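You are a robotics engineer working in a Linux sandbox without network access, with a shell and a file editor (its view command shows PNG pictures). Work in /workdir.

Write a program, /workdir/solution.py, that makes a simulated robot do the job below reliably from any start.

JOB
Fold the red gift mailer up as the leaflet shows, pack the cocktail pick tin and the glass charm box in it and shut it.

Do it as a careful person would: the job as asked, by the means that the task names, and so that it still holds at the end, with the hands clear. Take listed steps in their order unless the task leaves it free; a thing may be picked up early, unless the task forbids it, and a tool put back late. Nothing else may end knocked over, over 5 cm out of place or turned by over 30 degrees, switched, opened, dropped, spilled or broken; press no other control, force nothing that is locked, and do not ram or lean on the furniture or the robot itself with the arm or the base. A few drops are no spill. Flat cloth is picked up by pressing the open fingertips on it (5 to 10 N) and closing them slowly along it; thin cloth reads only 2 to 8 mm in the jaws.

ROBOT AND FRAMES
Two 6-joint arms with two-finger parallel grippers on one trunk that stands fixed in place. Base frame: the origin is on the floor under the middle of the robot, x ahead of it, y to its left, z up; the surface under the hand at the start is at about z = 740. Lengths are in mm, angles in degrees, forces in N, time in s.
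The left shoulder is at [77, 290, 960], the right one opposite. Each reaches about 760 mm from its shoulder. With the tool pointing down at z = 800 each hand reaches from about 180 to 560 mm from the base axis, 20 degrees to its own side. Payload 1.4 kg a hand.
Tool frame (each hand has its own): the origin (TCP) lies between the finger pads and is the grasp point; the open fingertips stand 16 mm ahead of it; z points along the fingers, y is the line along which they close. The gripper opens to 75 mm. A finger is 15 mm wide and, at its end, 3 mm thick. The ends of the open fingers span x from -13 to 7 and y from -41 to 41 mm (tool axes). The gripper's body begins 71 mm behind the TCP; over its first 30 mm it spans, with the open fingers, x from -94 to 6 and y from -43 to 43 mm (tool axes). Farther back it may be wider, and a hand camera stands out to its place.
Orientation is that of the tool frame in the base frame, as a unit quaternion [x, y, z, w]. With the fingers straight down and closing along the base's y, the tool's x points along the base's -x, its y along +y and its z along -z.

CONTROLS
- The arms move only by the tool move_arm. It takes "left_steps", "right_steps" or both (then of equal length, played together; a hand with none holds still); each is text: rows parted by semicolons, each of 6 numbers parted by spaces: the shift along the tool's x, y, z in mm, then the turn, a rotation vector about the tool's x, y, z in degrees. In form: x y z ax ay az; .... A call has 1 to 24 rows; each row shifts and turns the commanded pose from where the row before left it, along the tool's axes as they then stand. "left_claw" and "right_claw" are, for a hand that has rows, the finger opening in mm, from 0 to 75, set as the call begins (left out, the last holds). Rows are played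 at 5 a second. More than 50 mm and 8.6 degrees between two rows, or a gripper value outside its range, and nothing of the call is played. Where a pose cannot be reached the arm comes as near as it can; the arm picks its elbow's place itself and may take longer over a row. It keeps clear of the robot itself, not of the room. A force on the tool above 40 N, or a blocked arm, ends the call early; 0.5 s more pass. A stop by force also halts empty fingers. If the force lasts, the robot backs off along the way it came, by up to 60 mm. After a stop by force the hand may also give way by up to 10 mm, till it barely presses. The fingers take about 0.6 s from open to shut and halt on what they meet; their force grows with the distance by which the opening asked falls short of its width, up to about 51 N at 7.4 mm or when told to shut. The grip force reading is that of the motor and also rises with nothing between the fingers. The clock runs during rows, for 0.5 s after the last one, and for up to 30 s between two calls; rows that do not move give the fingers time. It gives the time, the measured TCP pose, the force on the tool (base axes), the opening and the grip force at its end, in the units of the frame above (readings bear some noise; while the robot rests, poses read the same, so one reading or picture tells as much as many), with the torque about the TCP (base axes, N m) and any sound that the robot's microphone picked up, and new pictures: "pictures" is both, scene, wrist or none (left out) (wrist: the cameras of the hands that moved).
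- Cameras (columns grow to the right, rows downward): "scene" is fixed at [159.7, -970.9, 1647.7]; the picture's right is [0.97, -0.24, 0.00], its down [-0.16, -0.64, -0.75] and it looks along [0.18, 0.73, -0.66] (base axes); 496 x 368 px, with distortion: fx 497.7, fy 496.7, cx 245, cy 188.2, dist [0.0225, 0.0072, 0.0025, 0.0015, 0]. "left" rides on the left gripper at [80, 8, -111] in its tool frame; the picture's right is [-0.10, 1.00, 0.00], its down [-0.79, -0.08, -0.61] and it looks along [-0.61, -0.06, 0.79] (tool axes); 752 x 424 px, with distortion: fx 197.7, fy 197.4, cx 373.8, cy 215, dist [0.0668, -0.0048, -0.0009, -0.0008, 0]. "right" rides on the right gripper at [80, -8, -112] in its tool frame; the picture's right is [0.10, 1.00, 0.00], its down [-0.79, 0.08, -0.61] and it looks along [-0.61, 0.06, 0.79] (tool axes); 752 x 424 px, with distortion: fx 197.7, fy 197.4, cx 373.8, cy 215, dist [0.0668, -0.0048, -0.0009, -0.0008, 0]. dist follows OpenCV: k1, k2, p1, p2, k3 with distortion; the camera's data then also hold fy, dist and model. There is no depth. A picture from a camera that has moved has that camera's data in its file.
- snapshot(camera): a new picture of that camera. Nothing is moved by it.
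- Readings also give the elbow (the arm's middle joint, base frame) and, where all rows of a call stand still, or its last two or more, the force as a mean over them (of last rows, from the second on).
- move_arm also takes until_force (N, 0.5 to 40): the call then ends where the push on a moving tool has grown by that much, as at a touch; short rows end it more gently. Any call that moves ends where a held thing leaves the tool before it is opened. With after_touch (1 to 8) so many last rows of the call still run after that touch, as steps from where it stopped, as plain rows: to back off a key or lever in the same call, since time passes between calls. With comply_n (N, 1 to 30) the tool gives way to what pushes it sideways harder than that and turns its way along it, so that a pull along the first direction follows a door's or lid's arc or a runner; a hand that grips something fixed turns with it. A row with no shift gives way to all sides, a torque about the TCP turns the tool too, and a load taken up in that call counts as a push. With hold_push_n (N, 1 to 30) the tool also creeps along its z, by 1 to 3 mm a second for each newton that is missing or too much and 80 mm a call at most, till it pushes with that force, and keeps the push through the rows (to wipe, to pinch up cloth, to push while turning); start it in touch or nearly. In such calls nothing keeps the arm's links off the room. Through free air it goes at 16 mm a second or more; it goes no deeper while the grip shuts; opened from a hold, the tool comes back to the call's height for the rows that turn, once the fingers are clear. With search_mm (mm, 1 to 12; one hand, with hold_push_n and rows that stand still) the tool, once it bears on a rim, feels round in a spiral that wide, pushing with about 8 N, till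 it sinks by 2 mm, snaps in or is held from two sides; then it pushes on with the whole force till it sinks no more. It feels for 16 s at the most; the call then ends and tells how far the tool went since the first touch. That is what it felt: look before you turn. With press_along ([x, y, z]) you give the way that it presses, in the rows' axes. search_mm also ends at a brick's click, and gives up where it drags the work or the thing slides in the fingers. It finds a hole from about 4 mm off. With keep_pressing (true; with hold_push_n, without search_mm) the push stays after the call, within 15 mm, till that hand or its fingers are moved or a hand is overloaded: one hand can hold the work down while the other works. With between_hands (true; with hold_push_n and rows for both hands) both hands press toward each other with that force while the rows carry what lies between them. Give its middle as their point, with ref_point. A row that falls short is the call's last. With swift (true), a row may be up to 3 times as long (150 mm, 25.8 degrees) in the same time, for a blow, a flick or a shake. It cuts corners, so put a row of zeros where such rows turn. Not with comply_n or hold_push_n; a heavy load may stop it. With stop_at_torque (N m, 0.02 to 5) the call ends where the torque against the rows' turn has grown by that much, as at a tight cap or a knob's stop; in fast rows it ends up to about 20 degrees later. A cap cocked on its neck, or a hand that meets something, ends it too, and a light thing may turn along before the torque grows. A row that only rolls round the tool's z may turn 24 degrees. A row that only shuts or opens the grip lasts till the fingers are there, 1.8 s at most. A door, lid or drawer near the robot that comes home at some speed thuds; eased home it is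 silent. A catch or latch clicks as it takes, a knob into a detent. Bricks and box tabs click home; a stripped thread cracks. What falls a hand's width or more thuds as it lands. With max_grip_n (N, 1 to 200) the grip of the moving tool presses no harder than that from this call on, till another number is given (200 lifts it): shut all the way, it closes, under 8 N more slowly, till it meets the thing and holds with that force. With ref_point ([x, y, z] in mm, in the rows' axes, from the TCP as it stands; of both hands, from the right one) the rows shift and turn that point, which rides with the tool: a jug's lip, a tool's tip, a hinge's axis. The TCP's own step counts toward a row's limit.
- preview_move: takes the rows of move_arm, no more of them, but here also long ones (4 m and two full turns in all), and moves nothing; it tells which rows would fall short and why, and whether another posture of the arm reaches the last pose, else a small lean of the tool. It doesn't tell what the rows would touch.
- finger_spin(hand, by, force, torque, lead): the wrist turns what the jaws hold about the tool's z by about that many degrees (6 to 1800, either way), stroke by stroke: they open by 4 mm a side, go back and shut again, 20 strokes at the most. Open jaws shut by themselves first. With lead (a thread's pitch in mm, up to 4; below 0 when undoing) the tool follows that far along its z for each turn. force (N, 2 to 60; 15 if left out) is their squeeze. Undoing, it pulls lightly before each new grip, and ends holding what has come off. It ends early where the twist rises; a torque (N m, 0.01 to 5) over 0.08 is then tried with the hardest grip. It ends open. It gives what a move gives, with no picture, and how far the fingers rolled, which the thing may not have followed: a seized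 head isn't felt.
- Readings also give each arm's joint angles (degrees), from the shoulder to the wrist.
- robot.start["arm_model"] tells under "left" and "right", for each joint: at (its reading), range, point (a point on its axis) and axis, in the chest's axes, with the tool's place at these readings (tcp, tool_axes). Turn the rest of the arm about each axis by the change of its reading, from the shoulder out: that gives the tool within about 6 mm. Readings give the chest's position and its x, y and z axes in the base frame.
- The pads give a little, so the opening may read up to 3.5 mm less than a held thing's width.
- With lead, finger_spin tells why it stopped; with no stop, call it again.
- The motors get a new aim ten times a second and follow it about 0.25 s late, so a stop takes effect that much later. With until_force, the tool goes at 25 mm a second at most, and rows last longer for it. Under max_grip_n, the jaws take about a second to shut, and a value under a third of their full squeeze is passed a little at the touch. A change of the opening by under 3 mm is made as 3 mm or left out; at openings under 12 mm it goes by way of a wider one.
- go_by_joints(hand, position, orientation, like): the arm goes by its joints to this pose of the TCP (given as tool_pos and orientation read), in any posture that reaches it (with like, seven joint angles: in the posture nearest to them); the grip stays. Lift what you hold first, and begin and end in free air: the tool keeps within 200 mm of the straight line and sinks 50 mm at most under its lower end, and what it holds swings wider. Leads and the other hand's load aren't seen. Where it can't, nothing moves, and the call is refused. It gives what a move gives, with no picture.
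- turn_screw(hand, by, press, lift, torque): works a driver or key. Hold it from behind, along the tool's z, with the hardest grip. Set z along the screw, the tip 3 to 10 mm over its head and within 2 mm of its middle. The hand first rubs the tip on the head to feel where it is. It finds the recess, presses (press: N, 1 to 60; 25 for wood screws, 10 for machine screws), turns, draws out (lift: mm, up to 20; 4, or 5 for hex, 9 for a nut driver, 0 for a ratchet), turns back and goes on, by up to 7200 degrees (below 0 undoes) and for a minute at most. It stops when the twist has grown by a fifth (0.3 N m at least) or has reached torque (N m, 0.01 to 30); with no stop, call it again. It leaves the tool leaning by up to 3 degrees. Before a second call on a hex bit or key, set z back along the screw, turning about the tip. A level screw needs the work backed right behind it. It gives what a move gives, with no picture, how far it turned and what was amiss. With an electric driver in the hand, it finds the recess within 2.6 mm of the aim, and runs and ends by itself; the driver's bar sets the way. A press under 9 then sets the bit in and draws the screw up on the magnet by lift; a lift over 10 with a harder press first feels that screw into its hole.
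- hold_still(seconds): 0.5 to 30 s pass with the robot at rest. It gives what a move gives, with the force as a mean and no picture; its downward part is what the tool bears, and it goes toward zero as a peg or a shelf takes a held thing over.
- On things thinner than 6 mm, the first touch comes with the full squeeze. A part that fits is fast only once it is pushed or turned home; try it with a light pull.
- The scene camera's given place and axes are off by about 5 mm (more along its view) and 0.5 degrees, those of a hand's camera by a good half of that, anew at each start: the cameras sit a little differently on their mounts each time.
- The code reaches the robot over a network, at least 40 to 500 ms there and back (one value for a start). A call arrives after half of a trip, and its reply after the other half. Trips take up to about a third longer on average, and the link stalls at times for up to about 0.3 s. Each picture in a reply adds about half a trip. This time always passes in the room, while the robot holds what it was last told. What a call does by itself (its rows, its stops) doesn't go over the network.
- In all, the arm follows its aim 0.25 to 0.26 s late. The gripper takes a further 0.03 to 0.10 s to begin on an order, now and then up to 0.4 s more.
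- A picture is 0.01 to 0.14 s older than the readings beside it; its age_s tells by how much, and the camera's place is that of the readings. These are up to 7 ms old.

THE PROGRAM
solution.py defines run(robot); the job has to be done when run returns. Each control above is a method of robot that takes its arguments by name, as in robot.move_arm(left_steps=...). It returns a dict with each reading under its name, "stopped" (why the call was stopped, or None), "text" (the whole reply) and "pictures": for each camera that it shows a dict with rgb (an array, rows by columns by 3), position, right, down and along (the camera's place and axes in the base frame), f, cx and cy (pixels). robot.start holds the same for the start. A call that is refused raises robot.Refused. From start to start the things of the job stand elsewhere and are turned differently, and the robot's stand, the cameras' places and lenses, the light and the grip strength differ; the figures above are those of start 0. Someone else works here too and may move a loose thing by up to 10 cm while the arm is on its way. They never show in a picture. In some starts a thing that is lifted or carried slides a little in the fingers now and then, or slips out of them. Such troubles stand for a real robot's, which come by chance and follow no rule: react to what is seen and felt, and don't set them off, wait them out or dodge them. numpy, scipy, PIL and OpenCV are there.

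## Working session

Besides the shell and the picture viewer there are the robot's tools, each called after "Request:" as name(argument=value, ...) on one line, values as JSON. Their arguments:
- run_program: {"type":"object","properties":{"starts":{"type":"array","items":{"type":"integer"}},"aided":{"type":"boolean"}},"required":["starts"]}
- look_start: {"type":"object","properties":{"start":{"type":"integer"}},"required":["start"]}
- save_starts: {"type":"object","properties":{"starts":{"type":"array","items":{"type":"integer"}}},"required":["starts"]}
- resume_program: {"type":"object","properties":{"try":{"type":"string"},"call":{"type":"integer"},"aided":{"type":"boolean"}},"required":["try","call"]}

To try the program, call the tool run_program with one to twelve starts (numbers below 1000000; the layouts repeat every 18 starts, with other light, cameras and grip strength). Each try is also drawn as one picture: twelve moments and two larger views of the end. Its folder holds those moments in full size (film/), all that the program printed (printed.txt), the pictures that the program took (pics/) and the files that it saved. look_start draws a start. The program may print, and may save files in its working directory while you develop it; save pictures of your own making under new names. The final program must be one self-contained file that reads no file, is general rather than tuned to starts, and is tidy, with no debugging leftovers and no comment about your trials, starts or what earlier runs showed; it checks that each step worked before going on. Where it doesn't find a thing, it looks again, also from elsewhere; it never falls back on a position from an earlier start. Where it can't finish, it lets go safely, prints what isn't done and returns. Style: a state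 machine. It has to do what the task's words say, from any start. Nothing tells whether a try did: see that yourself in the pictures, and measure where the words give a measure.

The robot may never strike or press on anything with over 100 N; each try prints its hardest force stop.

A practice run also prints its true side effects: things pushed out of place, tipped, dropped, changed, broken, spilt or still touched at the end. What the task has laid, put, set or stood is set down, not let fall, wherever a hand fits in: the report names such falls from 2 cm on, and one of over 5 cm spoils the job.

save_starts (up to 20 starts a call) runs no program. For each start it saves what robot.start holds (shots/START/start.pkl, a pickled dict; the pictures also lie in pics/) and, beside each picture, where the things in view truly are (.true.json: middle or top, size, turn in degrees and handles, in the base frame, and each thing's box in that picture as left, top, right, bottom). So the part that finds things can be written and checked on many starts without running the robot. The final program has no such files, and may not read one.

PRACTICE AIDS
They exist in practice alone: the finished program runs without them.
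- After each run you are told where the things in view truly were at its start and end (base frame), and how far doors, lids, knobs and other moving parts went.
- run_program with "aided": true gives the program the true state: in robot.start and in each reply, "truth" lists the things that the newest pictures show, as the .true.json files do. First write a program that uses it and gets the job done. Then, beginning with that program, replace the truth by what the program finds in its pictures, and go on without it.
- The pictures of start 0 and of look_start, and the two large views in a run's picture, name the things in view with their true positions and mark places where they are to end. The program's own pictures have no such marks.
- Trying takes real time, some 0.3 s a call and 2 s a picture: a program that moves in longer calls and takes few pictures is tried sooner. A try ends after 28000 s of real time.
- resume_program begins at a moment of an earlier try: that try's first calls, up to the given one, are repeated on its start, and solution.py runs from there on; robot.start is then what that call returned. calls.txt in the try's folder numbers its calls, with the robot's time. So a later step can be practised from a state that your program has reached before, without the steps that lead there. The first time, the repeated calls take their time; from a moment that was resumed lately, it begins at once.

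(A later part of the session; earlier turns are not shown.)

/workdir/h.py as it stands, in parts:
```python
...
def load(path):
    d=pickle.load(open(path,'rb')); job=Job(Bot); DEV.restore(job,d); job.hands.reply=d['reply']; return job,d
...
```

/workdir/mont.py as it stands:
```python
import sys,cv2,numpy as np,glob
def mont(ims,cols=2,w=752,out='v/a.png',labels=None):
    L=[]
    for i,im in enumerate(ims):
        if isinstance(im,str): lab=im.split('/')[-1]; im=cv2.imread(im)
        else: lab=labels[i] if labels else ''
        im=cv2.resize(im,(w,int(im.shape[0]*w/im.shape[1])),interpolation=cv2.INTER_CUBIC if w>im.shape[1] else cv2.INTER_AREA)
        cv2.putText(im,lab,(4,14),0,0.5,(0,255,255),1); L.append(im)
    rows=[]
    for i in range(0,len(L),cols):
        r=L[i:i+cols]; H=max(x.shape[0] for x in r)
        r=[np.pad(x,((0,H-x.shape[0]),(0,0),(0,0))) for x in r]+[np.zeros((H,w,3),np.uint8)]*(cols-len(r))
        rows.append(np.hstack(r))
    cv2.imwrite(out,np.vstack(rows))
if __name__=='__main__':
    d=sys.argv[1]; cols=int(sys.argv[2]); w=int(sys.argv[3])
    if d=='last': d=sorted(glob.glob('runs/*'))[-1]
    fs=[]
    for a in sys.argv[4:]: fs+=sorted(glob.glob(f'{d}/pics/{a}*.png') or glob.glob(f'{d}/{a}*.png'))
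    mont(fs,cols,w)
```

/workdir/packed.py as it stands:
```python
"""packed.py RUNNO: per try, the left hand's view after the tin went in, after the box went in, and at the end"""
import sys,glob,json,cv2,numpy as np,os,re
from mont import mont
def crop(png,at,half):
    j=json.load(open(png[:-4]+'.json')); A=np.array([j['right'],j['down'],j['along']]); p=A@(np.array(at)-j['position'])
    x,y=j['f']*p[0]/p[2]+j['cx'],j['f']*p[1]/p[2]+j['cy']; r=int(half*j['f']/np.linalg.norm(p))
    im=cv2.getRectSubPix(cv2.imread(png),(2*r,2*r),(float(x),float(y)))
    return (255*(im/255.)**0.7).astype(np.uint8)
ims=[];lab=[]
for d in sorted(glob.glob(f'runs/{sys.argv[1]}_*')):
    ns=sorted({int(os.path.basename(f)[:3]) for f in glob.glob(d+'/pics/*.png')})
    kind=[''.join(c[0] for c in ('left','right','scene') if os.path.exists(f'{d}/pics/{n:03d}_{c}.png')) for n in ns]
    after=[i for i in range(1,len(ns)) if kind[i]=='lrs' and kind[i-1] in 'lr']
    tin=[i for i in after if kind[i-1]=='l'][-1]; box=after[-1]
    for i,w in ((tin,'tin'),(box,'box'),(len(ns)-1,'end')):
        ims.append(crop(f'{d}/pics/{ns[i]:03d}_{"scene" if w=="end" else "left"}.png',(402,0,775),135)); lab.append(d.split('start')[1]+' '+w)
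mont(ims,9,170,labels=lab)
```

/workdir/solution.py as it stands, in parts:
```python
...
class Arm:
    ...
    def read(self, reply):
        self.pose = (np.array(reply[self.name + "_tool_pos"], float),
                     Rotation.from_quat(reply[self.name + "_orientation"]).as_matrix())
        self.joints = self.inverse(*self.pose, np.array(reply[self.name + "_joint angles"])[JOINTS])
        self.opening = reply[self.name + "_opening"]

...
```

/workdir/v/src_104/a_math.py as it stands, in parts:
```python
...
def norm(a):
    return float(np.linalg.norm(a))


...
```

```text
truly, at the start (base frame, mm): red gift mailer middle [371.0, 92.0, 741.0], turned -125.0 degrees; cocktail pick tin middle [424.0, 456.0, 749.0], turned -92.0 degrees; red gift mailer inside top [374.0, 89.0, 743.0], turned -125.0 degrees; glass charm box middle [438.0, -262.0, 750.0], turned -17.0 degrees; red gift mailer left front ear middle [366.0, 236.0, 741.0], turned to -0.0 degrees (shut 90.0, open 0.0); red gift mailer left outer wall middle [443.0, 194.0, 741.0], turned to -0.0 degrees (shut 90.0, open 0.0); red gift mailer left wall top middle [463.0, 223.0, 741.0], turned to 0.0 degrees (shut 90.0, open 0.0); red gift mailer front wall middle [299.0, 142.0, 741.0], turned to 0.0 degrees (shut 90.0, open 0.0); red gift mailer left inner wall middle [482.0, 251.0, 741.0], turned to 0.0 degrees (shut 90.0, open 0.0); red gift mailer left back ear middle [508.0, 136.0, 741.0], turned to 0.0 degrees (shut 90.0, open 0.0); red gift mailer right front ear middle [234.0, 47.0, 741.0], turned to -0.0 degrees (shut 90.0, open 0.0); red gift mailer back wall middle [443.0, 41.0, 741.0], turned to -0.0 degrees (shut 90.0, open 0.0); red gift mailer right outer wall middle [300.0,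 -11.0, 741.0], turned to -0.0 degrees (shut 90.0, open 0.0); red gift mailer left lid wing middle [575.0, 78.0, 741.0], turned to 0.0 degrees (shut 90.0, open 0.0); red gift mailer right inner wall middle [260.0, -67.0, 741.0], turned to 0.0 degrees (shut 90.0, open 0.0); red gift mailer right wall top middle [280.0, -39.0, 741.0], turned to 0.0 degrees (shut 90.0, open 0.0)
truly, at the end (base frame, mm): red gift mailer right wall top middle [407.0, -88.0, 805.0], turned to 80.3 degrees (shut 90.0, open 0.0); red gift mailer left wall top middle [398.0, 92.0, 805.0], turned to 80.7 degrees (shut 90.0, open 0.0); red gift mailer right outer wall middle [407.0, -91.0, 773.0], turned to 89.6 degrees (shut 90.0, open 0.0); red gift mailer right inner wall middle [406.0, -84.0, 775.0], turned to 99.0 degrees (shut 90.0, open 0.0); red gift mailer left outer wall middle [398.0, 96.0, 773.0], turned to 89.6 degrees (shut 90.0, open 0.0); red gift mailer left inner wall middle [398.0, 88.0, 775.0], turned to 98.6 degrees (shut 90.0, open 0.0); red gift mailer lid middle [403.0, 2.0, 802.0], turned to 91.5 degrees (shut 90.0, open 0.0); red gift mailer front wall middle [346.0, 0.0, 773.0], turned to 89.3 degrees (shut 90.0, open 0.0); red gift mailer back wall middle [458.0, 5.0, 773.0], turned to 90.9 degrees (shut 90.0, open 0.0); mailer leaflet middle [778.0, -59.0, 873.0], turned -95.0 degrees
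truly, parts that move: red gift mailer left front ear turns from 90 (shut) to 0 (open) degrees: -0 at the start, -7.7 to 148.9 on the way, 89.5 at the end; red gift mailer left outer wall turns from 90 (shut) to 0 (open) degrees: -0 at the start, -0 to 90.4 on the way, 89.6 at the end; red gift mailer left wall top turns from 90 (shut) to 0 (open) degrees: 0 at the start, -0.4 to 99.4 on the way, 80.7 at the end; red gift mailer front wall turns from 90 (shut) to 0 (open) degrees: 0 at the start, 0 to 138.6 on the way, 89.3 at the end; red gift mailer left inner wall turns from 90 (shut) to 0 (open) degrees: 0 at the start, 0 to 106.1 on the way, 98.6 at the end; red gift mailer left back ear turns from 90 (shut) to 0 (open) degrees: 0 at the start, -18.6 to 152.5 on the way, 89.5 at the end; red gift mailer right front ear turns from 90 (shut) to 0 (open) degrees: -0 at the start, -7.7 to 150 on the way, 89.5 at the end; red gift mailer back wall turns from 90 (shut) to 0 (open) degrees: -0 at the start, -0 to 144.4 on the way, 90.9 at the end
The mailer is folded, packed and shut.

start 3010: the program ran to its end; ended at 1002 s after 434 calls; force stops 0; side effects: none; picture: runs/104_start3010/film.png
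truly, at the start (base frame, mm): red gift mailer middle [353.0, -81.0, 741.0], turned -123.0 degrees; cocktail pick tin middle [463.0, 204.0, 749.0], turned -164.0 degrees; red gift mailer inside top [356.0, -83.0, 743.0], turned -123.0 degrees; glass charm box middle [432.0, -363.0, 750.0], turned 69.0 degrees; red gift mailer front wall middle [279.0, -34.0, 741.0], turned to 0.0 degrees (shut 90.0, open 0.0); red gift mailer left front ear middle [342.0, 62.0, 741.0], turned to -0.0 degrees (shut 90.0, open 0.0); red gift mailer left outer wall middle [420.0, 24.0, 741.0], turned to -0.0 degrees (shut 90.0, open 0.0); red gift mailer left wall top middle [439.0, 53.0, 741.0], turned to 0.0 degrees (shut 90.0, open 0.0); red gift mailer right front ear middle [218.0, -131.0, 741.0], turned to -0.0 degrees (shut 90.0, open 0.0); red gift mailer left inner wall middle [458.0, 82.0, 741.0], turned to 0.0 degrees (shut 90.0, open 0.0); red gift mailer right outer wall middle [286.0, -187.0, 741.0], turned to -0.0 degrees (shut 90.0, open 0.0); red gift mailer back wall middle [427.0, -129.0, 741.0], turned to -0.0 degrees (shut 90.0, open 0.0); red gift mailer left back ear middle [488.0, -31.0, 741.0], turned to 0.0 degrees (shut 90.0, open 0.0); red gift mailer right wall top middle [267.0, -216.0, 741.0], turned to 0.0 degrees (shut 90.0, open 0.0); red gift mailer right back ear middle [364.0, -225.0, 741.0], turned to 0.0 degrees (shut 90.0, open 0.0); red gift mailer right inner wall middle [248.0, -245.0, 741.0], turned to 0.0 degrees (shut 90.0, open 0.0)
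truly, at the end (base frame, mm): red gift mailer right wall top middle [406.0, -101.0, 805.0], turned to 80.0 degrees (shut 90.0, open 0.0); red gift mailer left wall top middle [404.0, 79.0, 805.0], turned to 81.0 degrees (shut 90.0, open 0.0); red gift mailer right outer wall middle [406.0, -104.0, 773.0], turned to 89.6 degrees (shut 90.0, open 0.0); red gift mailer right inner wall middle [406.0, -97.0, 775.0], turned to 99.3 degrees (shut 90.0, open 0.0); red gift mailer right lid wing middle [408.0, -93.0, 779.0], turned to 89.0 degrees (shut 90.0, open 0.0); red gift mailer left outer wall middle [404.0, 83.0, 773.0], turned to 89.6 degrees (shut 90.0, open 0.0); red gift mailer left inner wall middle [404.0, 76.0, 775.0], turned to 98.3 degrees (shut 90.0, open 0.0); red gift mailer lid middle [406.0, -11.0, 802.0], turned to 91.5 degrees (shut 90.0, open 0.0); red gift mailer front wall middle [348.0, -11.0, 773.0], turned to 89.3 degrees (shut 90.0, open 0.0); mailer leaflet middle [730.0, 40.0, 873.0], turned -74.0 degrees
truly, parts that move: red gift mailer front wall turns from 90 (shut) to 0 (open) degrees: 0 at the start, 0 to 140.9 on the way, 89.3 at the end; red gift mailer left front ear turns from 90 (shut) to 0 (open) degrees: -0 at the start, -12.5 to 149.7 on the way, 89.5 at the end; red gift mailer left outer wall turns from 90 (shut) to 0 (open) degrees: -0 at the start, -0.5 to 90.4 on the way, 89.6 at the end; red gift mailer left wall top turns from 90 (shut) to 0 (open) degrees: 0 at the start, -0.4 to 99.5 on the way, 81 at the end; red gift mailer right front ear turns from 90 (shut) to 0 (open) degrees: -0 at the start, -12.5 to 149.3 on the way, 89.5 at the end; red gift mailer left inner wall turns from 90 (shut) to 0 (open) degrees: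 0 at the start, 0 to 102.6 on the way, 98.3 at the end; red gift mailer right outer wall turns from 90 (shut) to 0 (open) degrees: -0 at the start, -0 to 90.4 on the way, 89.6 at the end; red gift mailer back wall turns from 90 (shut) to 0 (open) degrees: -0 at the start, -0 to 142.6 on the way, 91.2 at the end
The mailer is folded, packed and shut.

start 3011: the program ran to its end; ended at 1003 s after 447 calls; force stops 0; side effects: none; picture: runs/104_start3011/film.png
truly, at the start (base frame, mm): red gift mailer middle [307.0, 21.0, 741.0], turned -86.0 degrees; cocktail pick tin middle [403.0, 249.0, 749.0], turned 23.0 degrees; red gift mailer inside top [311.0, 21.0, 743.0], turned -86.0 degrees; glass charm box middle [314.0, -351.0, 750.0], turned -1.0 degrees; red gift mailer left outer wall middle [298.0, 146.0, 741.0], turned to -0.0 degrees (shut 90.0, open 0.0); red gift mailer left wall top middle [296.0, 180.0, 741.0], turned to 0.0 degrees (shut 90.0, open 0.0); red gift mailer left inner wall middle [293.0, 215.0, 741.0], turned to 0.0 degrees (shut 90.0, open 0.0); red gift mailer left back ear middle [385.0, 142.0, 741.0], turned to 0.0 degrees (shut 90.0, open 0.0); red gift mailer right front ear middle [229.0, -100.0, 741.0], turned to -0.0 degrees (shut 90.0, open 0.0); red gift mailer left front ear middle [212.0, 130.0, 741.0], turned to -0.0 degrees (shut 90.0, open 0.0); red gift mailer right outer wall middle [316.0, -104.0, 741.0], turned to -0.0 degrees (shut 90.0, open 0.0); red gift mailer right wall top middle [318.0, -138.0, 741.0], turned to 0.0 degrees (shut 90.0, open 0.0); red gift mailer right inner wall middle [321.0, -173.0, 741.0], turned to 0.0 degrees (shut 90.0, open 0.0); red gift mailer back wall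 middle [395.0, 27.0, 741.0], turned to -0.0 degrees (shut 90.0, open 0.0); red gift mailer front wall middle [219.0, 15.0, 741.0], turned to 0.0 degrees (shut 90.0, open 0.0); red gift mailer left lid wing middle [474.0, 138.0, 741.0], turned to 0.0 degrees (shut 90.0, open 0.0)
truly, at the end (base frame, mm): red gift mailer right wall top middle [410.0, -95.0, 805.0], turned to 80.7 degrees (shut 90.0, open 0.0); red gift mailer left wall top middle [402.0, 85.0, 805.0], turned to 79.7 degrees (shut 90.0, open 0.0); red gift mailer right outer wall middle [410.0, -98.0, 773.0], turned to 89.6 degrees (shut 90.0, open 0.0); red gift mailer right inner wall middle [410.0, -91.0, 775.0], turned to 98.6 degrees (shut 90.0, open 0.0); red gift mailer left outer wall middle [402.0, 88.0, 773.0], turned to 89.6 degrees (shut 90.0, open 0.0); red gift mailer right lid wing middle [411.0, -87.0, 779.0], turned to 89.0 degrees (shut 90.0, open 0.0); red gift mailer left inner wall middle [402.0, 81.0, 775.0], turned to 99.6 degrees (shut 90.0, open 0.0); red gift mailer lid middle [407.0, -5.0, 802.0], turned to 91.5 degrees (shut 90.0, open 0.0); red gift mailer front wall middle [349.0, -8.0, 773.0], turned to 89.3 degrees (shut 90.0, open 0.0); red gift mailer tuck flap middle [352.0, -8.0, 772.0], turned to 88.1 degrees (shut 90.0, open 0.0); red gift mailer back wall middle [462.0, -3.0, 773.0], turned to 90.9 degrees (shut 90.0, open 0.0); mailer leaflet middle [701.0, -190.0, 873.0], turned -93.0 degrees
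truly, parts that move: red gift mailer left outer wall turns from 90 (shut) to 0 (open) degrees: -0 at the start, -0.1 to 90.4 on the way, 89.6 at the end; red gift mailer left wall top turns from 90 (shut) to 0 (open) degrees: 0 at the start, -0.3 to 99.5 on the way, 79.7 at the end; red gift mailer left inner wall turns from 90 (shut) to 0 (open) degrees: 0 at the start, 0 to 106.1 on the way, 99.6 at the end; red gift mailer left back ear turns from 90 (shut) to 0 (open) degrees: 0 at the start, -11.7 to 152.7 on the way, 89.5 at the end; red gift mailer right front ear turns from 90 (shut) to 0 (open) degrees: -0 at the start, -9.2 to 149.6 on the way, 89.5 at the end; red gift mailer left front ear turns from 90 (shut) to 0 (open) degrees: -0 at the start, -9.2 to 149.1 on the way, 89.5 at the end; red gift mailer right outer wall turns from 90 (shut) to 0 (open) degrees: -0 at the start, -0 to 90.4 on the way, 89.6 at the end; red gift mailer right wall top turns from 90 (shut) to 0 (open) degrees: 0 at the start, -0.4 to 95.7 on the way, 80.7 at the end
The mailer is folded, packed and shut.
```

```bash
cd /workdir && python3 packed.py 104 && grep -n "left the tool" -B3 -A8 runs/104_start3003/calls.txt | cut -c1-200 | head -40; ls runs/104_start3003/pics | tail -50 | grep png | tr '\n' ' '
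```

```text
384_left.png 384_right.png 384_scene.png 385_left.png 386_left.png 401_left.png 401_right.png 401_scene.png 402_right.png 403_right.png 418_left.png 418_right.png 418_scene.png 426_left.png 426_right.png 426_scene.png 442_left.png 442_right.png 442_scene.png 452_left.png 452_right.png 452_scene.png 474_left.png 474_right.png 474_scene.png 
```

View /workdir/v/a.png

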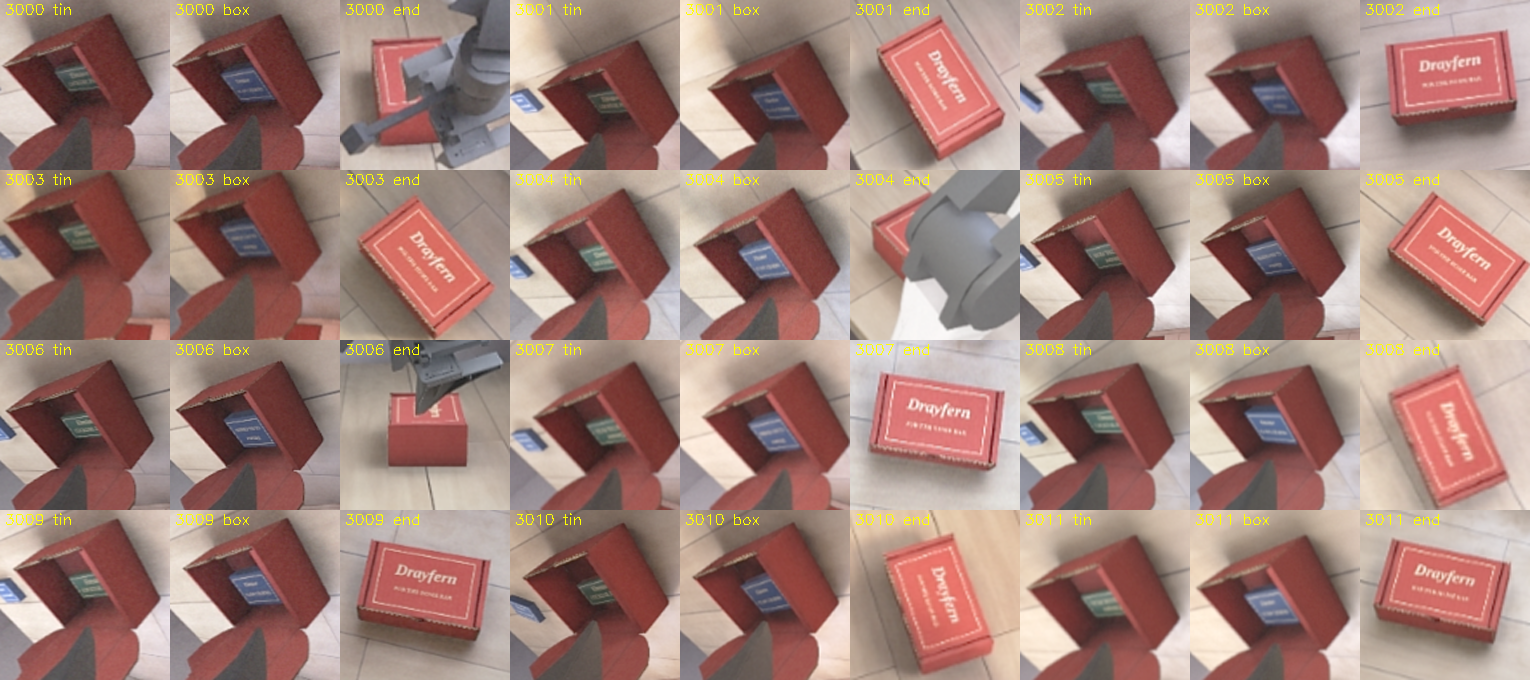

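```bash
cd /workdir && cat > t50.py <<'E'
import glob,os,re,cv2,json,numpy as np
from mont import mont
def crop(png,at,half):
    j=json.load(open(png[:-4]+'.json')); A=np.array([j['right'],j['down'],j['along']]); p=A@(np.array(at)-j['position'])
    x,y=j['f']*p[0]/p[2]+j['cx'],j['f']*p[1]/p[2]+j['cy']; r=int(half*j['f']/np.linalg.norm(p))
    return (255*(cv2.getRectSubPix(cv2.imread(png),(2*r,2*r),(float(x),float(y)))/255.)**0.75).astype(np.uint8)
ims=[];lab=[]
for s in (3000,3004,3006):
    f=sorted(glob.glob(f'runs/104_start{s}/pics/*_right.png'))[-1]; ims.append(crop(f,(395,0,775),170)); lab.append(f'{s} end right')
d='runs/104_start3003/pics/'
fs=sorted(glob.glob(d+'*_scene.png'))
for f in fs[-9:-4]: ims.append(crop(f,(380,90,775),260)); lab.append(os.path.basename(f))
mont(ims,4,330,labels=lab)
E
python3 t50.py; ls runs/104_start3003/pics | grep png | tail -36 | head -16 | tr '\n' ' '; echo; head -3 runs/104_start3003/calls.txt | cut -c1-200;  sed -n '325,365p' runs/104_start3003/calls.txt | cut -c1-110
```

```text
333_left.png 333_right.png 333_scene.png 343_left.png 343_right.png 343_scene.png 371_left.png 371_right.png 371_scene.png 372_left.png 373_left.png 384_left.png 384_right.png 384_scene.png 385_left.png 386_left.png 
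1 3.0 s move_arm
2 5.0 s move_arm
3 8.4 s move_arm
325 749.2 s move_arm
326 751.0 s move_arm
327 752.7 s move_arm
328 754.9 s move_arm
329 756.5 s move_arm
330 758.0 s move_arm
331 761.4 s move_arm
332 763.5 s move_arm
333 765.1 s move_arm
334 767.8 s move_arm
335 771.0 s move_arm
336 779.7 s move_arm
337 781.4 s move_arm
338 782.6 s move_arm
339 783.5 s move_arm
340 785.1 s move_arm
341 786.0 s move_arm
342 787.0 s move_arm
343 791.3 s move_arm
344 795.8 s move_arm
345 796.8 s move_arm
346 798.3 s move_arm
347 800.3 s move_arm
348 802.4 s move_arm
349 806.0 s move_arm
350 807.7 s move_arm
351 808.8 s move_arm
352 809.8 s move_arm
353 811.3 s move_arm
354 812.3 s move_arm
355 813.2 s move_arm
356 817.8 s move_arm
357 821.3 s move_arm
358 824.7 s move_arm
359 826.0 s move_arm
360 826.9 s move_arm
361 828.7 s move_arm
362 829.6 s move_arm
363 831.6 s move_arm
364 835.1 s move_arm
365 838.5 s move_arm
```

View /workdir/v/a.png

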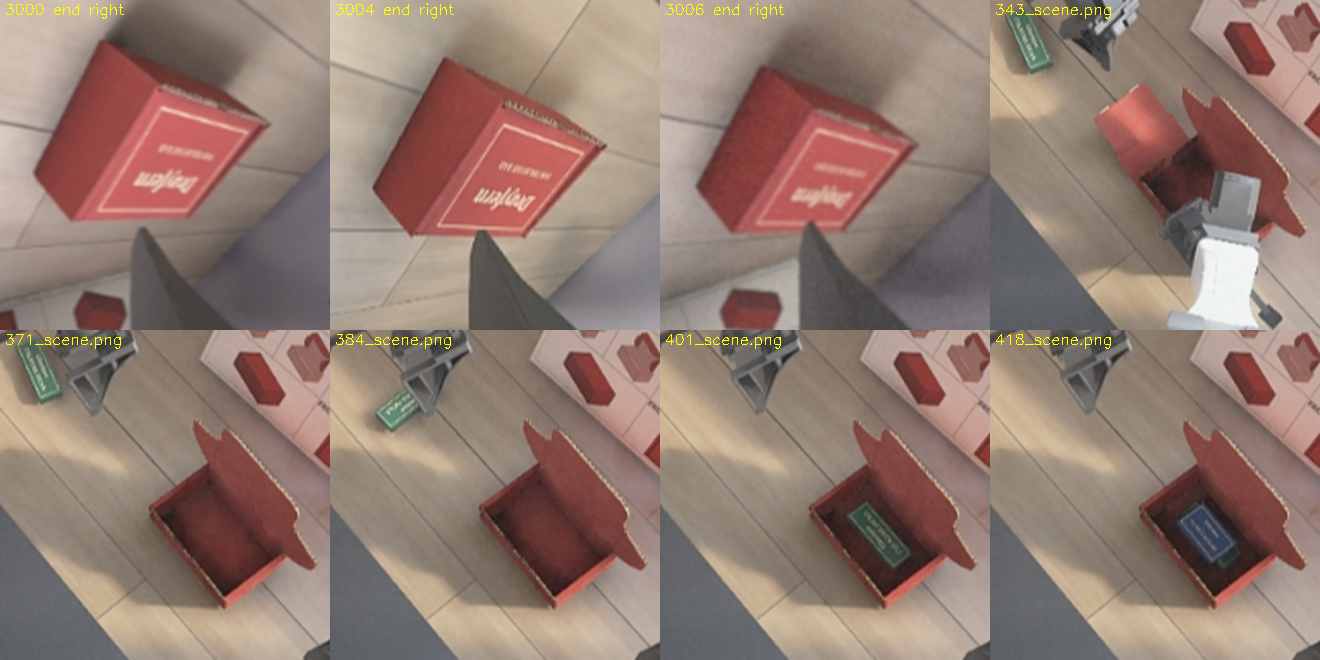

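Request:
run_program(starts=[3012,3013,3014,3015,3016,3017], aided=false)

```text
start 3012: the program ran to its end; ended at 1046 s after 423 calls; force stops 0; side effects: none; picture: runs/105_start3012/film.png
truly, at the start (base frame, mm): red gift mailer middle [286.0, -88.0, 741.0], turned -60.0 degrees; cocktail pick tin middle [405.0, 275.0, 749.0], turned -53.0 degrees; red gift mailer inside top [289.0, -86.0, 743.0], turned -60.0 degrees; glass charm box middle [350.0, -388.0, 750.0], turned -126.0 degrees; red gift mailer right inner wall middle [381.0, -257.0, 741.0], turned to 0.0 degrees (shut 90.0, open 0.0); red gift mailer left back ear middle [305.0, 55.0, 741.0], turned to 0.0 degrees (shut 90.0, open 0.0); red gift mailer right wall top middle [365.0, -227.0, 741.0], turned to 0.0 degrees (shut 90.0, open 0.0); red gift mailer left outer wall middle [224.0, 21.0, 741.0], turned to -0.0 degrees (shut 90.0, open 0.0); red gift mailer left wall top middle [207.0, 51.0, 741.0], turned to 0.0 degrees (shut 90.0, open 0.0); red gift mailer right outer wall middle [347.0, -197.0, 741.0], turned to -0.0 degrees (shut 90.0, open 0.0); red gift mailer left inner wall middle [190.0, 81.0, 741.0], turned to 0.0 degrees (shut 90.0, open 0.0); red gift mailer right front ear middle [267.0, -231.0, 741.0], turned to -0.0 degrees (shut 90.0, open 0.0); red gift mailer back wall middle [363.0, -45.0, 741.0], turned to -0.0 degrees (shut 90.0, open 0.0); red gift mailer left lid wing middle [386.0, 90.0, 741.0], turned to 0.0 degrees (shut 90.0, open 0.0); red gift mailer right back ear middle [418.0, -145.0, 741.0], turned to 0.0 degrees (shut 90.0, open 0.0); red gift mailer left front ear middle [154.0, -31.0, 741.0], turned to -0.0 degrees (shut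 90.0, open 0.0)
truly, at the end (base frame, mm): red gift mailer right wall top middle [373.0, -98.0, 805.0], turned to 79.7 degrees (shut 90.0, open 0.0); red gift mailer left wall top middle [379.0, 82.0, 805.0], turned to 80.4 degrees (shut 90.0, open 0.0); red gift mailer right outer wall middle [373.0, -101.0, 773.0], turned to 89.6 degrees (shut 90.0, open 0.0); red gift mailer left outer wall middle [379.0, 86.0, 773.0], turned to 89.6 degrees (shut 90.0, open 0.0); red gift mailer right inner wall middle [373.0, -94.0, 775.0], turned to 99.6 degrees (shut 90.0, open 0.0); red gift mailer left inner wall middle [379.0, 79.0, 775.0], turned to 98.8 degrees (shut 90.0, open 0.0); red gift mailer lid middle [377.0, -8.0, 802.0], turned to 91.5 degrees (shut 90.0, open 0.0); red gift mailer front wall middle [319.0, -6.0, 773.0], turned to 89.3 degrees (shut 90.0, open 0.0); mailer leaflet middle [731.0, -81.0, 873.0], turned -83.0 degrees
truly, parts that move: red gift mailer right inner wall turns from 90 (shut) to 0 (open) degrees: 0 at the start, 0 to 104.3 on the way, 99.6 at the end; red gift mailer left back ear turns from 90 (shut) to 0 (open) degrees: 0 at the start, -21.8 to 152.6 on the way, 89.5 at the end; red gift mailer right wall top turns from 90 (shut) to 0 (open) degrees: 0 at the start, -0.4 to 99.2 on the way, 79.7 at the end; red gift mailer left outer wall turns from 90 (shut) to 0 (open) degrees: -0 at the start, -0 to 90.4 on the way, 89.6 at the end; red gift mailer left wall top turns from 90 (shut) to 0 (open) degrees: 0 at the start, -0.4 to 99.4 on the way, 80.4 at the end; red gift mailer right outer wall turns from 90 (shut) to 0 (open) degrees: -0 at the start, -0.2 to 90.4 on the way, 89.6 at the end; red gift mailer left inner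 wall turns from 90 (shut) to 0 (open) degrees: 0 at the start, 0 to 103.3 on the way, 98.8 at the end; red gift mailer right front ear turns from 90 (shut) to 0 (open) degrees: -0 at the start, -9.8 to 149.3 on the way, 89.5 at the end
The mailer is folded, packed and shut.

start 3013: the program ran to its end; ended at 1036 s after 477 calls; force stops 0; side effects: none; picture: runs/105_start3013/film.png
truly, at the start (base frame, mm): red gift mailer middle [379.0, 107.0, 741.0], turned -51.0 degrees; cocktail pick tin middle [495.0, 467.0, 749.0], turned 14.0 degrees; red gift mailer inside top [382.0, 110.0, 743.0], turned -51.0 degrees; glass charm box middle [486.0, -268.0, 750.0], turned -95.0 degrees; red gift mailer left outer wall middle [300.0, 205.0, 741.0], turned to -0.0 degrees (shut 90.0, open 0.0); red gift mailer left wall top middle [278.0, 232.0, 741.0], turned to 0.0 degrees (shut 90.0, open 0.0); red gift mailer left back ear middle [374.0, 251.0, 741.0], turned to 0.0 degrees (shut 90.0, open 0.0); red gift mailer left inner wall middle [257.0, 259.0, 741.0], turned to 0.0 degrees (shut 90.0, open 0.0); red gift mailer left front ear middle [239.0, 143.0, 741.0], turned to -0.0 degrees (shut 90.0, open 0.0); red gift mailer back wall middle [447.0, 163.0, 741.0], turned to -0.0 degrees (shut 90.0, open 0.0); red gift mailer left lid wing middle [449.0, 299.0, 741.0], turned to 0.0 degrees (shut 90.0, open 0.0); red gift mailer front wall middle [310.0, 52.0, 741.0], turned to 0.0 degrees (shut 90.0, open 0.0); red gift mailer lid middle [514.0, 217.0, 741.0], turned to -0.0 degrees (shut 90.0, open 0.0); red gift mailer right back ear middle [518.0, 72.0, 741.0], turned to 0.0 degrees (shut 90.0, open 0.0); red gift mailer right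 outer wall middle [457.0, 10.0, 741.0], turned to -0.0 degrees (shut 90.0, open 0.0); red gift mailer tuck flap middle [579.0, 269.0, 741.0], turned to -0.0 degrees (shut 90.0, open 0.0)
truly, at the end (base frame, mm): red gift mailer middle [399.0, -7.0, 741.0], turned -93.0 degrees; red gift mailer right wall top middle [393.0, -97.0, 805.0], turned to 79.4 degrees (shut 90.0, open 0.0); red gift mailer left wall top middle [404.0, 83.0, 805.0], turned to 78.7 degrees (shut 90.0, open 0.0); red gift mailer right outer wall middle [393.0, -100.0, 773.0], turned to 89.7 degrees (shut 90.0, open 0.0); red gift mailer right inner wall middle [394.0, -93.0, 775.0], turned to 99.8 degrees (shut 90.0, open 0.0); red gift mailer right lid wing middle [395.0, -89.0, 779.0], turned to 89.0 degrees (shut 90.0, open 0.0); red gift mailer left outer wall middle [404.0, 86.0, 773.0], turned to 89.7 degrees (shut 90.0, open 0.0); red gift mailer left inner wall middle [404.0, 79.0, 775.0], turned to 100.5 degrees (shut 90.0, open 0.0); red gift mailer lid middle [399.0, -7.0, 802.0], turned to 91.5 degrees (shut 90.0, open 0.0); red gift mailer front wall middle [342.0, -4.0, 773.0], turned to 89.3 degrees (shut 90.0, open 0.0)
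truly, parts that move: red gift mailer left outer wall turns from 90 (shut) to 0 (open) degrees: -0 at the start, -1.9 to 90.4 on the way, 89.7 at the end; red gift mailer left wall top turns from 90 (shut) to 0 (open) degrees: 0 at the start, -0.4 to 99.4 on the way, 78.7 at the end; red gift mailer left back ear turns from 90 (shut) to 0 (open) degrees: 0 at the start, -20.3 to 152.7 on the way, 89.5 at the end; red gift mailer left inner wall turns from 90 (shut) to 0 (open) degrees: 0 at the start, 0 to 110.5 on the way, 100.5 at the end; red gift mailer left front ear turns from 90 (shut) to 0 (open) degrees: -0 at the start, -11.8 to 149 on the way, 89.5 at the end; red gift mailer back wall turns from 90 (shut) to 0 (open) degrees: -0 at the start, -0 to 145.1 on the way, 91.2 at the end; red gift mailer left lid wing turns from 90 (shut) to 0 (open) degrees: 0 at the start, -1.5 to 89 on the way, 89 at the end; red gift mailer front wall turns from 90 (shut) to 0 (open) degrees: 0 at the start, 0 to 140.6 on the way, 89.3 at the end
pack: stopped in row 7 (left hand): the held thing left the tool; the commanded pose is now the measured one
The mailer is folded, packed and shut.

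start 3014: the program ran to its end; ended at 949 s after 445 calls; force stops 0; side effects: none; picture: runs/105_start3014/film.png
truly, at the start (base frame, mm): red gift mailer middle [391.0, 191.0, 741.0], turned -121.0 degrees; cocktail pick tin middle [486.0, 500.0, 749.0], turned -88.0 degrees; red gift mailer inside top [394.0, 189.0, 743.0], turned -121.0 degrees; glass charm box middle [456.0, -222.0, 750.0], turned 85.0 degrees; red gift mailer left front ear middle [375.0, 335.0, 741.0], turned to -0.0 degrees (shut 90.0, open 0.0); red gift mailer left inner wall middle [490.0, 358.0, 741.0], turned to 0.0 degrees (shut 90.0, open 0.0); red gift mailer left wall top middle [473.0, 329.0, 741.0], turned to 0.0 degrees (shut 90.0, open 0.0); red gift mailer front wall middle [315.0, 237.0, 741.0], turned to 0.0 degrees (shut 90.0, open 0.0); red gift mailer left outer wall middle [455.0, 299.0, 741.0], turned to -0.0 degrees (shut 90.0, open 0.0)
truly, at the end (base frame, mm): red gift mailer right wall top middle [404.0, -100.0, 805.0], turned to 80.6 degrees (shut 90.0, open 0.0); red gift mailer left wall top middle [404.0, 80.0, 805.0], turned to 79.5 degrees (shut 90.0, open 0.0); red gift mailer right outer wall middle [404.0, -103.0, 773.0], turned to 89.6 degrees (shut 90.0, open 0.0); red gift mailer right inner wall middle [404.0, -96.0, 775.0], turned to 98.7 degrees (shut 90.0, open 0.0); red gift mailer left outer wall middle [404.0, 84.0, 773.0], turned to 89.6 degrees (shut 90.0, open 0.0); red gift mailer left inner wall middle [404.0, 76.0, 775.0], turned to 99.7 degrees (shut 90.0, open 0.0); red gift mailer left lid wing middle [405.0, 72.0, 779.0], turned to 89.0 degrees (shut 90.0, open 0.0); red gift mailer lid middle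 [404.0, -10.0, 802.0], turned to 91.5 degrees (shut 90.0, open 0.0); red gift mailer front wall middle [347.0, -10.0, 773.0], turned to 89.3 degrees (shut 90.0, open 0.0); mailer leaflet middle [799.0, 170.0, 873.0], turned -95.0 degrees
truly, parts that move: red gift mailer left front ear turns from 90 (shut) to 0 (open) degrees: -0 at the start, -11.2 to 148.9 on the way, 89.5 at the end; red gift mailer left inner wall turns from 90 (shut) to 0 (open) degrees: 0 at the start, 0 to 110.2 on the way, 99.7 at the end; red gift mailer left wall top turns from 90 (shut) to 0 (open) degrees: 0 at the start, -0.4 to 99.4 on the way, 79.5 at the end; red gift mailer front wall turns from 90 (shut) to 0 (open) degrees: 0 at the start, 0 to 140.3 on the way, 89.3 at the end; red gift mailer left outer wall turns from 90 (shut) to 0 (open) degrees: -0 at the start, -1.8 to 90.4 on the way, 89.6 at the end; red gift mailer right inner wall turns from 90 (shut) to 0 (open) degrees: 0 at the start, -0.3 to 109 on the way, 98.7 at the end; red gift mailer right back ear turns from 90 (shut) to 0 (open) degrees: 0 at the start, -23 to 157.6 on the way, 89.5 at the end; red gift mailer right lid wing turns from 90 (shut) to 0 (open) degrees: 0 at the start, 0 to 89 on the way, 89 at the end
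The mailer is folded, packed and shut.

start 3015: the program ran to its end; ended at 1000 s after 464 calls; force stops 0; side effects: none; picture: runs/105_start3015/film.png
truly, at the start (base frame, mm): red gift mailer middle [267.0, 127.0, 741.0], turned -71.0 degrees; cocktail pick tin middle [377.0, 374.0, 749.0], turned -24.0 degrees; red gift mailer inside top [271.0, 129.0, 743.0], turned -71.0 degrees; glass charm box middle [388.0, -214.0, 750.0], turned -151.0 degrees; red gift mailer right outer wall middle [308.0, 9.0, 741.0], turned to -0.0 degrees (shut 90.0, open 0.0); red gift mailer right front ear middle [223.0, -10.0, 741.0], turned to -0.0 degrees (shut 90.0, open 0.0); red gift mailer right wall top middle [320.0, -23.0, 741.0], turned to 0.0 degrees (shut 90.0, open 0.0); red gift mailer right inner wall middle [331.0, -56.0, 741.0], turned to 0.0 degrees (shut 90.0, open 0.0); red gift mailer left back ear middle [310.0, 265.0, 741.0], turned to 0.0 degrees (shut 90.0, open 0.0); red gift mailer left lid wing middle [397.0, 285.0, 741.0], turned to 0.0 degrees (shut 90.0, open 0.0); red gift mailer right back ear middle [387.0, 48.0, 741.0], turned to 0.0 degrees (shut 90.0, open 0.0); red gift mailer front wall middle [184.0, 98.0, 741.0], turned to 0.0 degrees (shut 90.0, open 0.0); red gift mailer left outer wall middle [225.0, 245.0, 741.0], turned to -0.0 degrees (shut 90.0, open 0.0); red gift mailer left wall top middle [214.0, 278.0, 741.0], turned to 0.0 degrees (shut 90.0, open 0.0); red gift mailer left inner wall middle [202.0, 310.0, 741.0], turned to 0.0 degrees (shut 90.0, open 0.0); red gift mailer back wall middle [350.0, 157.0, 741.0], turned to -0.0 degrees (shut 90.0, open 0.0)
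truly, at the end (base frame, mm): red gift mailer right wall top middle [414.0, -97.0, 805.0], turned to 79.9 degrees (shut 90.0, open 0.0); red gift mailer left wall top middle [410.0, 83.0, 805.0], turned to 81.7 degrees (shut 90.0, open 0.0); red gift mailer right outer wall middle [414.0, -101.0, 773.0], turned to 89.6 degrees (shut 90.0, open 0.0); red gift mailer right inner wall middle [414.0, -93.0, 775.0], turned to 99.4 degrees (shut 90.0, open 0.0); red gift mailer left outer wall middle [410.0, 86.0, 773.0], turned to 89.6 degrees (shut 90.0, open 0.0); red gift mailer left inner wall middle [410.0, 79.0, 775.0], turned to 97.6 degrees (shut 90.0, open 0.0); red gift mailer lid middle [413.0, -7.0, 802.0], turned to 91.5 degrees (shut 90.0, open 0.0); red gift mailer front wall middle [355.0, -8.0, 773.0], turned to 89.3 degrees (shut 90.0, open 0.0); red gift mailer back wall middle [468.0, -6.0, 773.0], turned to 90.9 degrees (shut 90.0, open 0.0); mailer leaflet middle [722.0, 160.0, 873.0], turned -94.0 degrees
truly, parts that move: red gift mailer right outer wall turns from 90 (shut) to 0 (open) degrees: -0 at the start, -1.3 to 90.4 on the way, 89.6 at the end; red gift mailer right front ear turns from 90 (shut) to 0 (open) degrees: -0 at the start, -10.5 to 148.8 on the way, 89.5 at the end; red gift mailer right wall top turns from 90 (shut) to 0 (open) degrees: 0 at the start, -0.4 to 99.2 on the way, 79.9 at the end; red gift mailer right inner wall turns from 90 (shut) to 0 (open) degrees: 0 at the start, 0 to 108.6 on the way, 99.4 at the end; red gift mailer left back ear turns from 90 (shut) to 0 (open) degrees: 0 at the start, -27.2 to 158.6 on the way, 89.5 at the end; red gift mailer left lid wing turns from 90 (shut) to 0 (open) degrees: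 0 at the start, -1.5 to 90.5 on the way, 89 at the end; red gift mailer right back ear turns from 90 (shut) to 0 (open) degrees: 0 at the start, -27.2 to 156.9 on the way, 89.5 at the end; red gift mailer front wall turns from 90 (shut) to 0 (open) degrees: 0 at the start, 0 to 140 on the way, 89.3 at the end
The mailer is folded, packed and shut.

start 3016: the program ran to its end; ended at 906 s after 431 calls; force stops 0; side effects: none; picture: runs/105_start3016/film.png
truly, at the start (base frame, mm): red gift mailer middle [364.0, 6.0, 741.0], turned -83.0 degrees; cocktail pick tin middle [413.0, 258.0, 749.0], turned -40.0 degrees; red gift mailer inside top [368.0, 6.0, 743.0], turned -83.0 degrees; glass charm box middle [423.0, -311.0, 750.0], turned -116.0 degrees; red gift mailer right front ear middle [293.0, -119.0, 741.0], turned to -0.0 degrees (shut 90.0, open 0.0); red gift mailer front wall middle [277.0, -5.0, 741.0], turned to 0.0 degrees (shut 90.0, open 0.0); red gift mailer right outer wall middle [380.0, -118.0, 741.0], turned to -0.0 degrees (shut 90.0, open 0.0); red gift mailer right wall top middle [384.0, -153.0, 741.0], turned to 0.0 degrees (shut 90.0, open 0.0); red gift mailer right inner wall middle [389.0, -187.0, 741.0], turned to 0.0 degrees (shut 90.0, open 0.0); red gift mailer left front ear middle [264.0, 109.0, 741.0], turned to -0.0 degrees (shut 90.0, open 0.0); red gift mailer right back ear middle [465.0, -97.0, 741.0], turned to 0.0 degrees (shut 90.0, open 0.0); red gift mailer back wall middle [452.0, 17.0, 741.0], turned to -0.0 degrees (shut 90.0, open 0.0); red gift mailer left outer wall middle [349.0, 130.0, 741.0], turned to -0.0 degrees (shut 90.0, open 0.0); red gift mailer left wall top middle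 [344.0, 165.0, 741.0], turned to 0.0 degrees (shut 90.0, open 0.0); red gift mailer left inner wall middle [340.0, 199.0, 741.0], turned to 0.0 degrees (shut 90.0, open 0.0); red gift mailer left back ear middle [436.0, 131.0, 741.0], turned to 0.0 degrees (shut 90.0, open 0.0)
truly, at the end (base frame, mm): red gift mailer right wall top middle [397.0, -87.0, 805.0], turned to 80.7 degrees (shut 90.0, open 0.0); red gift mailer left wall top middle [391.0, 93.0, 805.0], turned to 79.3 degrees (shut 90.0, open 0.0); red gift mailer right outer wall middle [397.0, -90.0, 773.0], turned to 89.6 degrees (shut 90.0, open 0.0); red gift mailer right inner wall middle [397.0, -83.0, 775.0], turned to 98.5 degrees (shut 90.0, open 0.0); red gift mailer left outer wall middle [391.0, 97.0, 773.0], turned to 89.7 degrees (shut 90.0, open 0.0); red gift mailer left inner wall middle [391.0, 90.0, 775.0], turned to 100.0 degrees (shut 90.0, open 0.0); red gift mailer lid middle [394.0, 3.0, 802.0], turned to 91.5 degrees (shut 90.0, open 0.0); red gift mailer front wall middle [337.0, 1.0, 773.0], turned to 89.3 degrees (shut 90.0, open 0.0); red gift mailer back wall middle [450.0, 5.0, 773.0], turned to 90.9 degrees (shut 90.0, open 0.0)
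truly, parts that move: red gift mailer right front ear turns from 90 (shut) to 0 (open) degrees: -0 at the start, -10.4 to 148.8 on the way, 89.5 at the end; red gift mailer front wall turns from 90 (shut) to 0 (open) degrees: 0 at the start, 0 to 139.9 on the way, 89.3 at the end; red gift mailer right outer wall turns from 90 (shut) to 0 (open) degrees: -0 at the start, -1.2 to 90.4 on the way, 89.6 at the end; red gift mailer right wall top turns from 90 (shut) to 0 (open) degrees: 0 at the start, -0.4 to 99.2 on the way, 80.7 at the end; red gift mailer right inner wall turns from 90 (shut) to 0 (open) degrees: 0 at the start, 0 to 109.3 on the way, 98.5 at the end; red gift mailer left front ear turns from 90 (shut) to 0 (open) degrees: -0 at the start, -10.4 to 149.7 on the way, 89.5 at the end; red gift mailer right back ear turns from 90 (shut) to 0 (open) degrees: 0 at the start, -21.6 to 156.1 on the way, 89.5 at the end; red gift mailer back wall turns from 90 (shut) to 0 (open) degrees: -0 at the start, -0 to 145.6 on the way, 90.9 at the end
The mailer is folded, packed and shut.

start 3017: the program ran to its end; ended at 1130 s after 448 calls; force stops 0; side effects: none; picture: runs/105_start3017/film.png
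truly, at the start (base frame, mm): red gift mailer middle [343.0, 128.0, 741.0], turned -99.0 degrees; cocktail pick tin middle [380.0, 416.0, 749.0], turned -87.0 degrees; red gift mailer inside top [347.0, 127.0, 743.0], turned -99.0 degrees; glass charm box middle [363.0, -256.0, 750.0], turned -132.0 degrees; red gift mailer right inner wall middle [312.0, -64.0, 741.0], turned to 0.0 degrees (shut 90.0, open 0.0); red gift mailer right wall top middle [318.0, -30.0, 741.0], turned to 0.0 degrees (shut 90.0, open 0.0); red gift mailer right outer wall middle [323.0, 4.0, 741.0], turned to -0.0 degrees (shut 90.0, open 0.0); red gift mailer right front ear middle [239.0, 28.0, 741.0], turned to -0.0 degrees (shut 90.0, open 0.0); red gift mailer right back ear middle [410.0, 1.0, 741.0], turned to 0.0 degrees (shut 90.0, open 0.0); red gift mailer front wall middle [256.0, 141.0, 741.0], turned to 0.0 degrees (shut 90.0, open 0.0); red gift mailer back wall middle [430.0, 114.0, 741.0], turned to -0.0 degrees (shut 90.0, open 0.0); red gift mailer right lid wing middle [499.0, -3.0, 741.0], turned to 0.0 degrees (shut 90.0, open 0.0); red gift mailer lid middle [515.0, 101.0, 741.0], turned to -0.0 degrees (shut 90.0, open 0.0); red gift mailer left front ear middle [275.0, 255.0, 741.0], turned to -0.0 degrees (shut 90.0, open 0.0); red gift mailer left inner wall middle [373.0, 319.0, 741.0], turned to 0.0 degrees (shut 90.0, open 0.0); red gift mailer left outer wall middle [362.0, 251.0, 741.0], turned to -0.0 degrees (shut 90.0, open 0.0)
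truly, at the end (base frame, mm): red gift mailer right wall top middle [394.0, -102.0, 805.0], turned to 79.5 degrees (shut 90.0, open 0.0); red gift mailer left wall top middle [396.0, 78.0, 805.0], turned to 79.1 degrees (shut 90.0, open 0.0); red gift mailer right outer wall middle [394.0, -106.0, 773.0], turned to 89.6 degrees (shut 90.0, open 0.0); red gift mailer right inner wall middle [394.0, -98.0, 775.0], turned to 99.7 degrees (shut 90.0, open 0.0); red gift mailer left outer wall middle [396.0, 81.0, 773.0], turned to 89.7 degrees (shut 90.0, open 0.0); red gift mailer left inner wall middle [395.0, 74.0, 775.0], turned to 100.1 degrees (shut 90.0, open 0.0); red gift mailer left lid wing middle [397.0, 70.0, 779.0], turned to 89.0 degrees (shut 90.0, open 0.0); red gift mailer lid middle [395.0, -12.0, 802.0], turned to 91.5 degrees (shut 90.0, open 0.0); red gift mailer front wall middle [338.0, -12.0, 773.0], turned to 89.3 degrees (shut 90.0, open 0.0); red gift mailer back wall middle [451.0, -12.0, 773.0], turned to 90.9 degrees (shut 90.0, open 0.0); mailer leaflet middle [732.0, 58.0, 873.0], turned -102.0 degrees
truly, parts that move: red gift mailer right inner wall turns from 90 (shut) to 0 (open) degrees: 0 at the start, 0 to 110.3 on the way, 99.7 at the end; red gift mailer right wall top turns from 90 (shut) to 0 (open) degrees: 0 at the start, -0.4 to 98.9 on the way, 79.5 at the end; red gift mailer right outer wall turns from 90 (shut) to 0 (open) degrees: -0 at the start, -0.9 to 90.4 on the way, 89.6 at the end; red gift mailer right front ear turns from 90 (shut) to 0 (open) degrees: -0 at the start, -8.2 to 149.1 on the way, 89.5 at the end; red gift mailer right back ear turns from 90 (shut) to 0 (open) degrees: 0 at the start, -16.9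 to 152.9 on the way, 89.5 at the end; red gift mailer front wall turns from 90 (shut) to 0 (open) degrees: 0 at the start, 0 to 138.9 on the way, 89.3 at the end; red gift mailer back wall turns from 90 (shut) to 0 (open) degrees: -0 at the start, -0 to 143.7 on the way, 90.9 at the end; red gift mailer right lid wing turns from 90 (shut) to 0 (open) degrees: 0 at the start, -0.8 to 90.1 on the way, 89 at the end
The mailer is folded, packed and shut.
```

```bash
cd /workdir && python3 packed.py 105 && cmp solution.py v/final_104.py && echo same
```

```text
same
```

View /workdir/v/a.png

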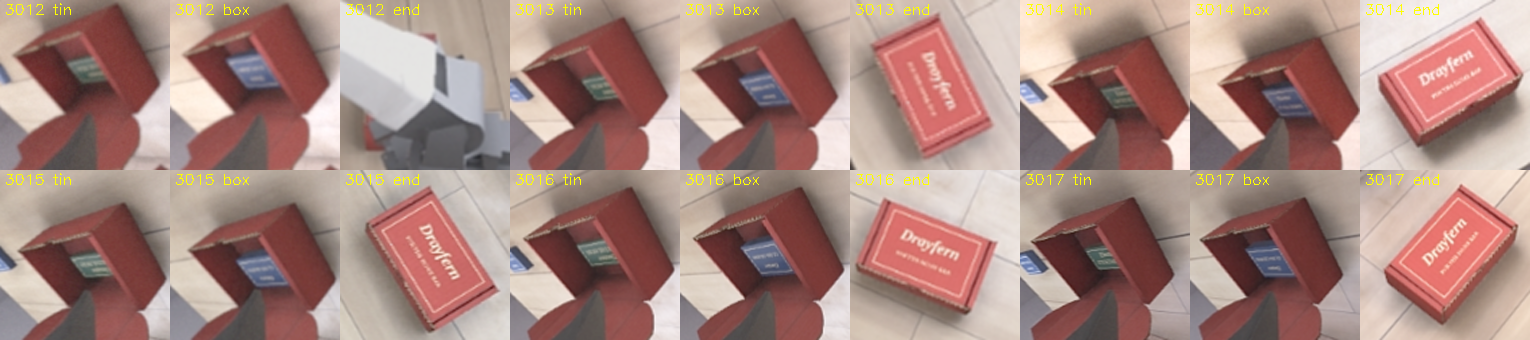

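```bash
cd /workdir && cat > t51.py <<'E'
exec(open('t50.py').read().split('ims=[]')[0])
f=sorted(glob.glob('runs/105_start3012/pics/*_right.png'))[-1]; ims=[crop(f,(380,0,775),170)]; lab=['3012 end']
for f in sorted(glob.glob('runs/105_start3013/pics/*_scene.png'))[-10:-3]: ims.append(crop(f,(390,170,775),290)); lab.append(os.path.basename(f))
mont(ims,4,300,labels=lab)
E
python3 t51.py; grep -c "DEV\|#D" solution.py; python3 -c "import ast;ast.parse(open('/workdir/solution.py').read());print('ok')"
```

```text
0
ok
```

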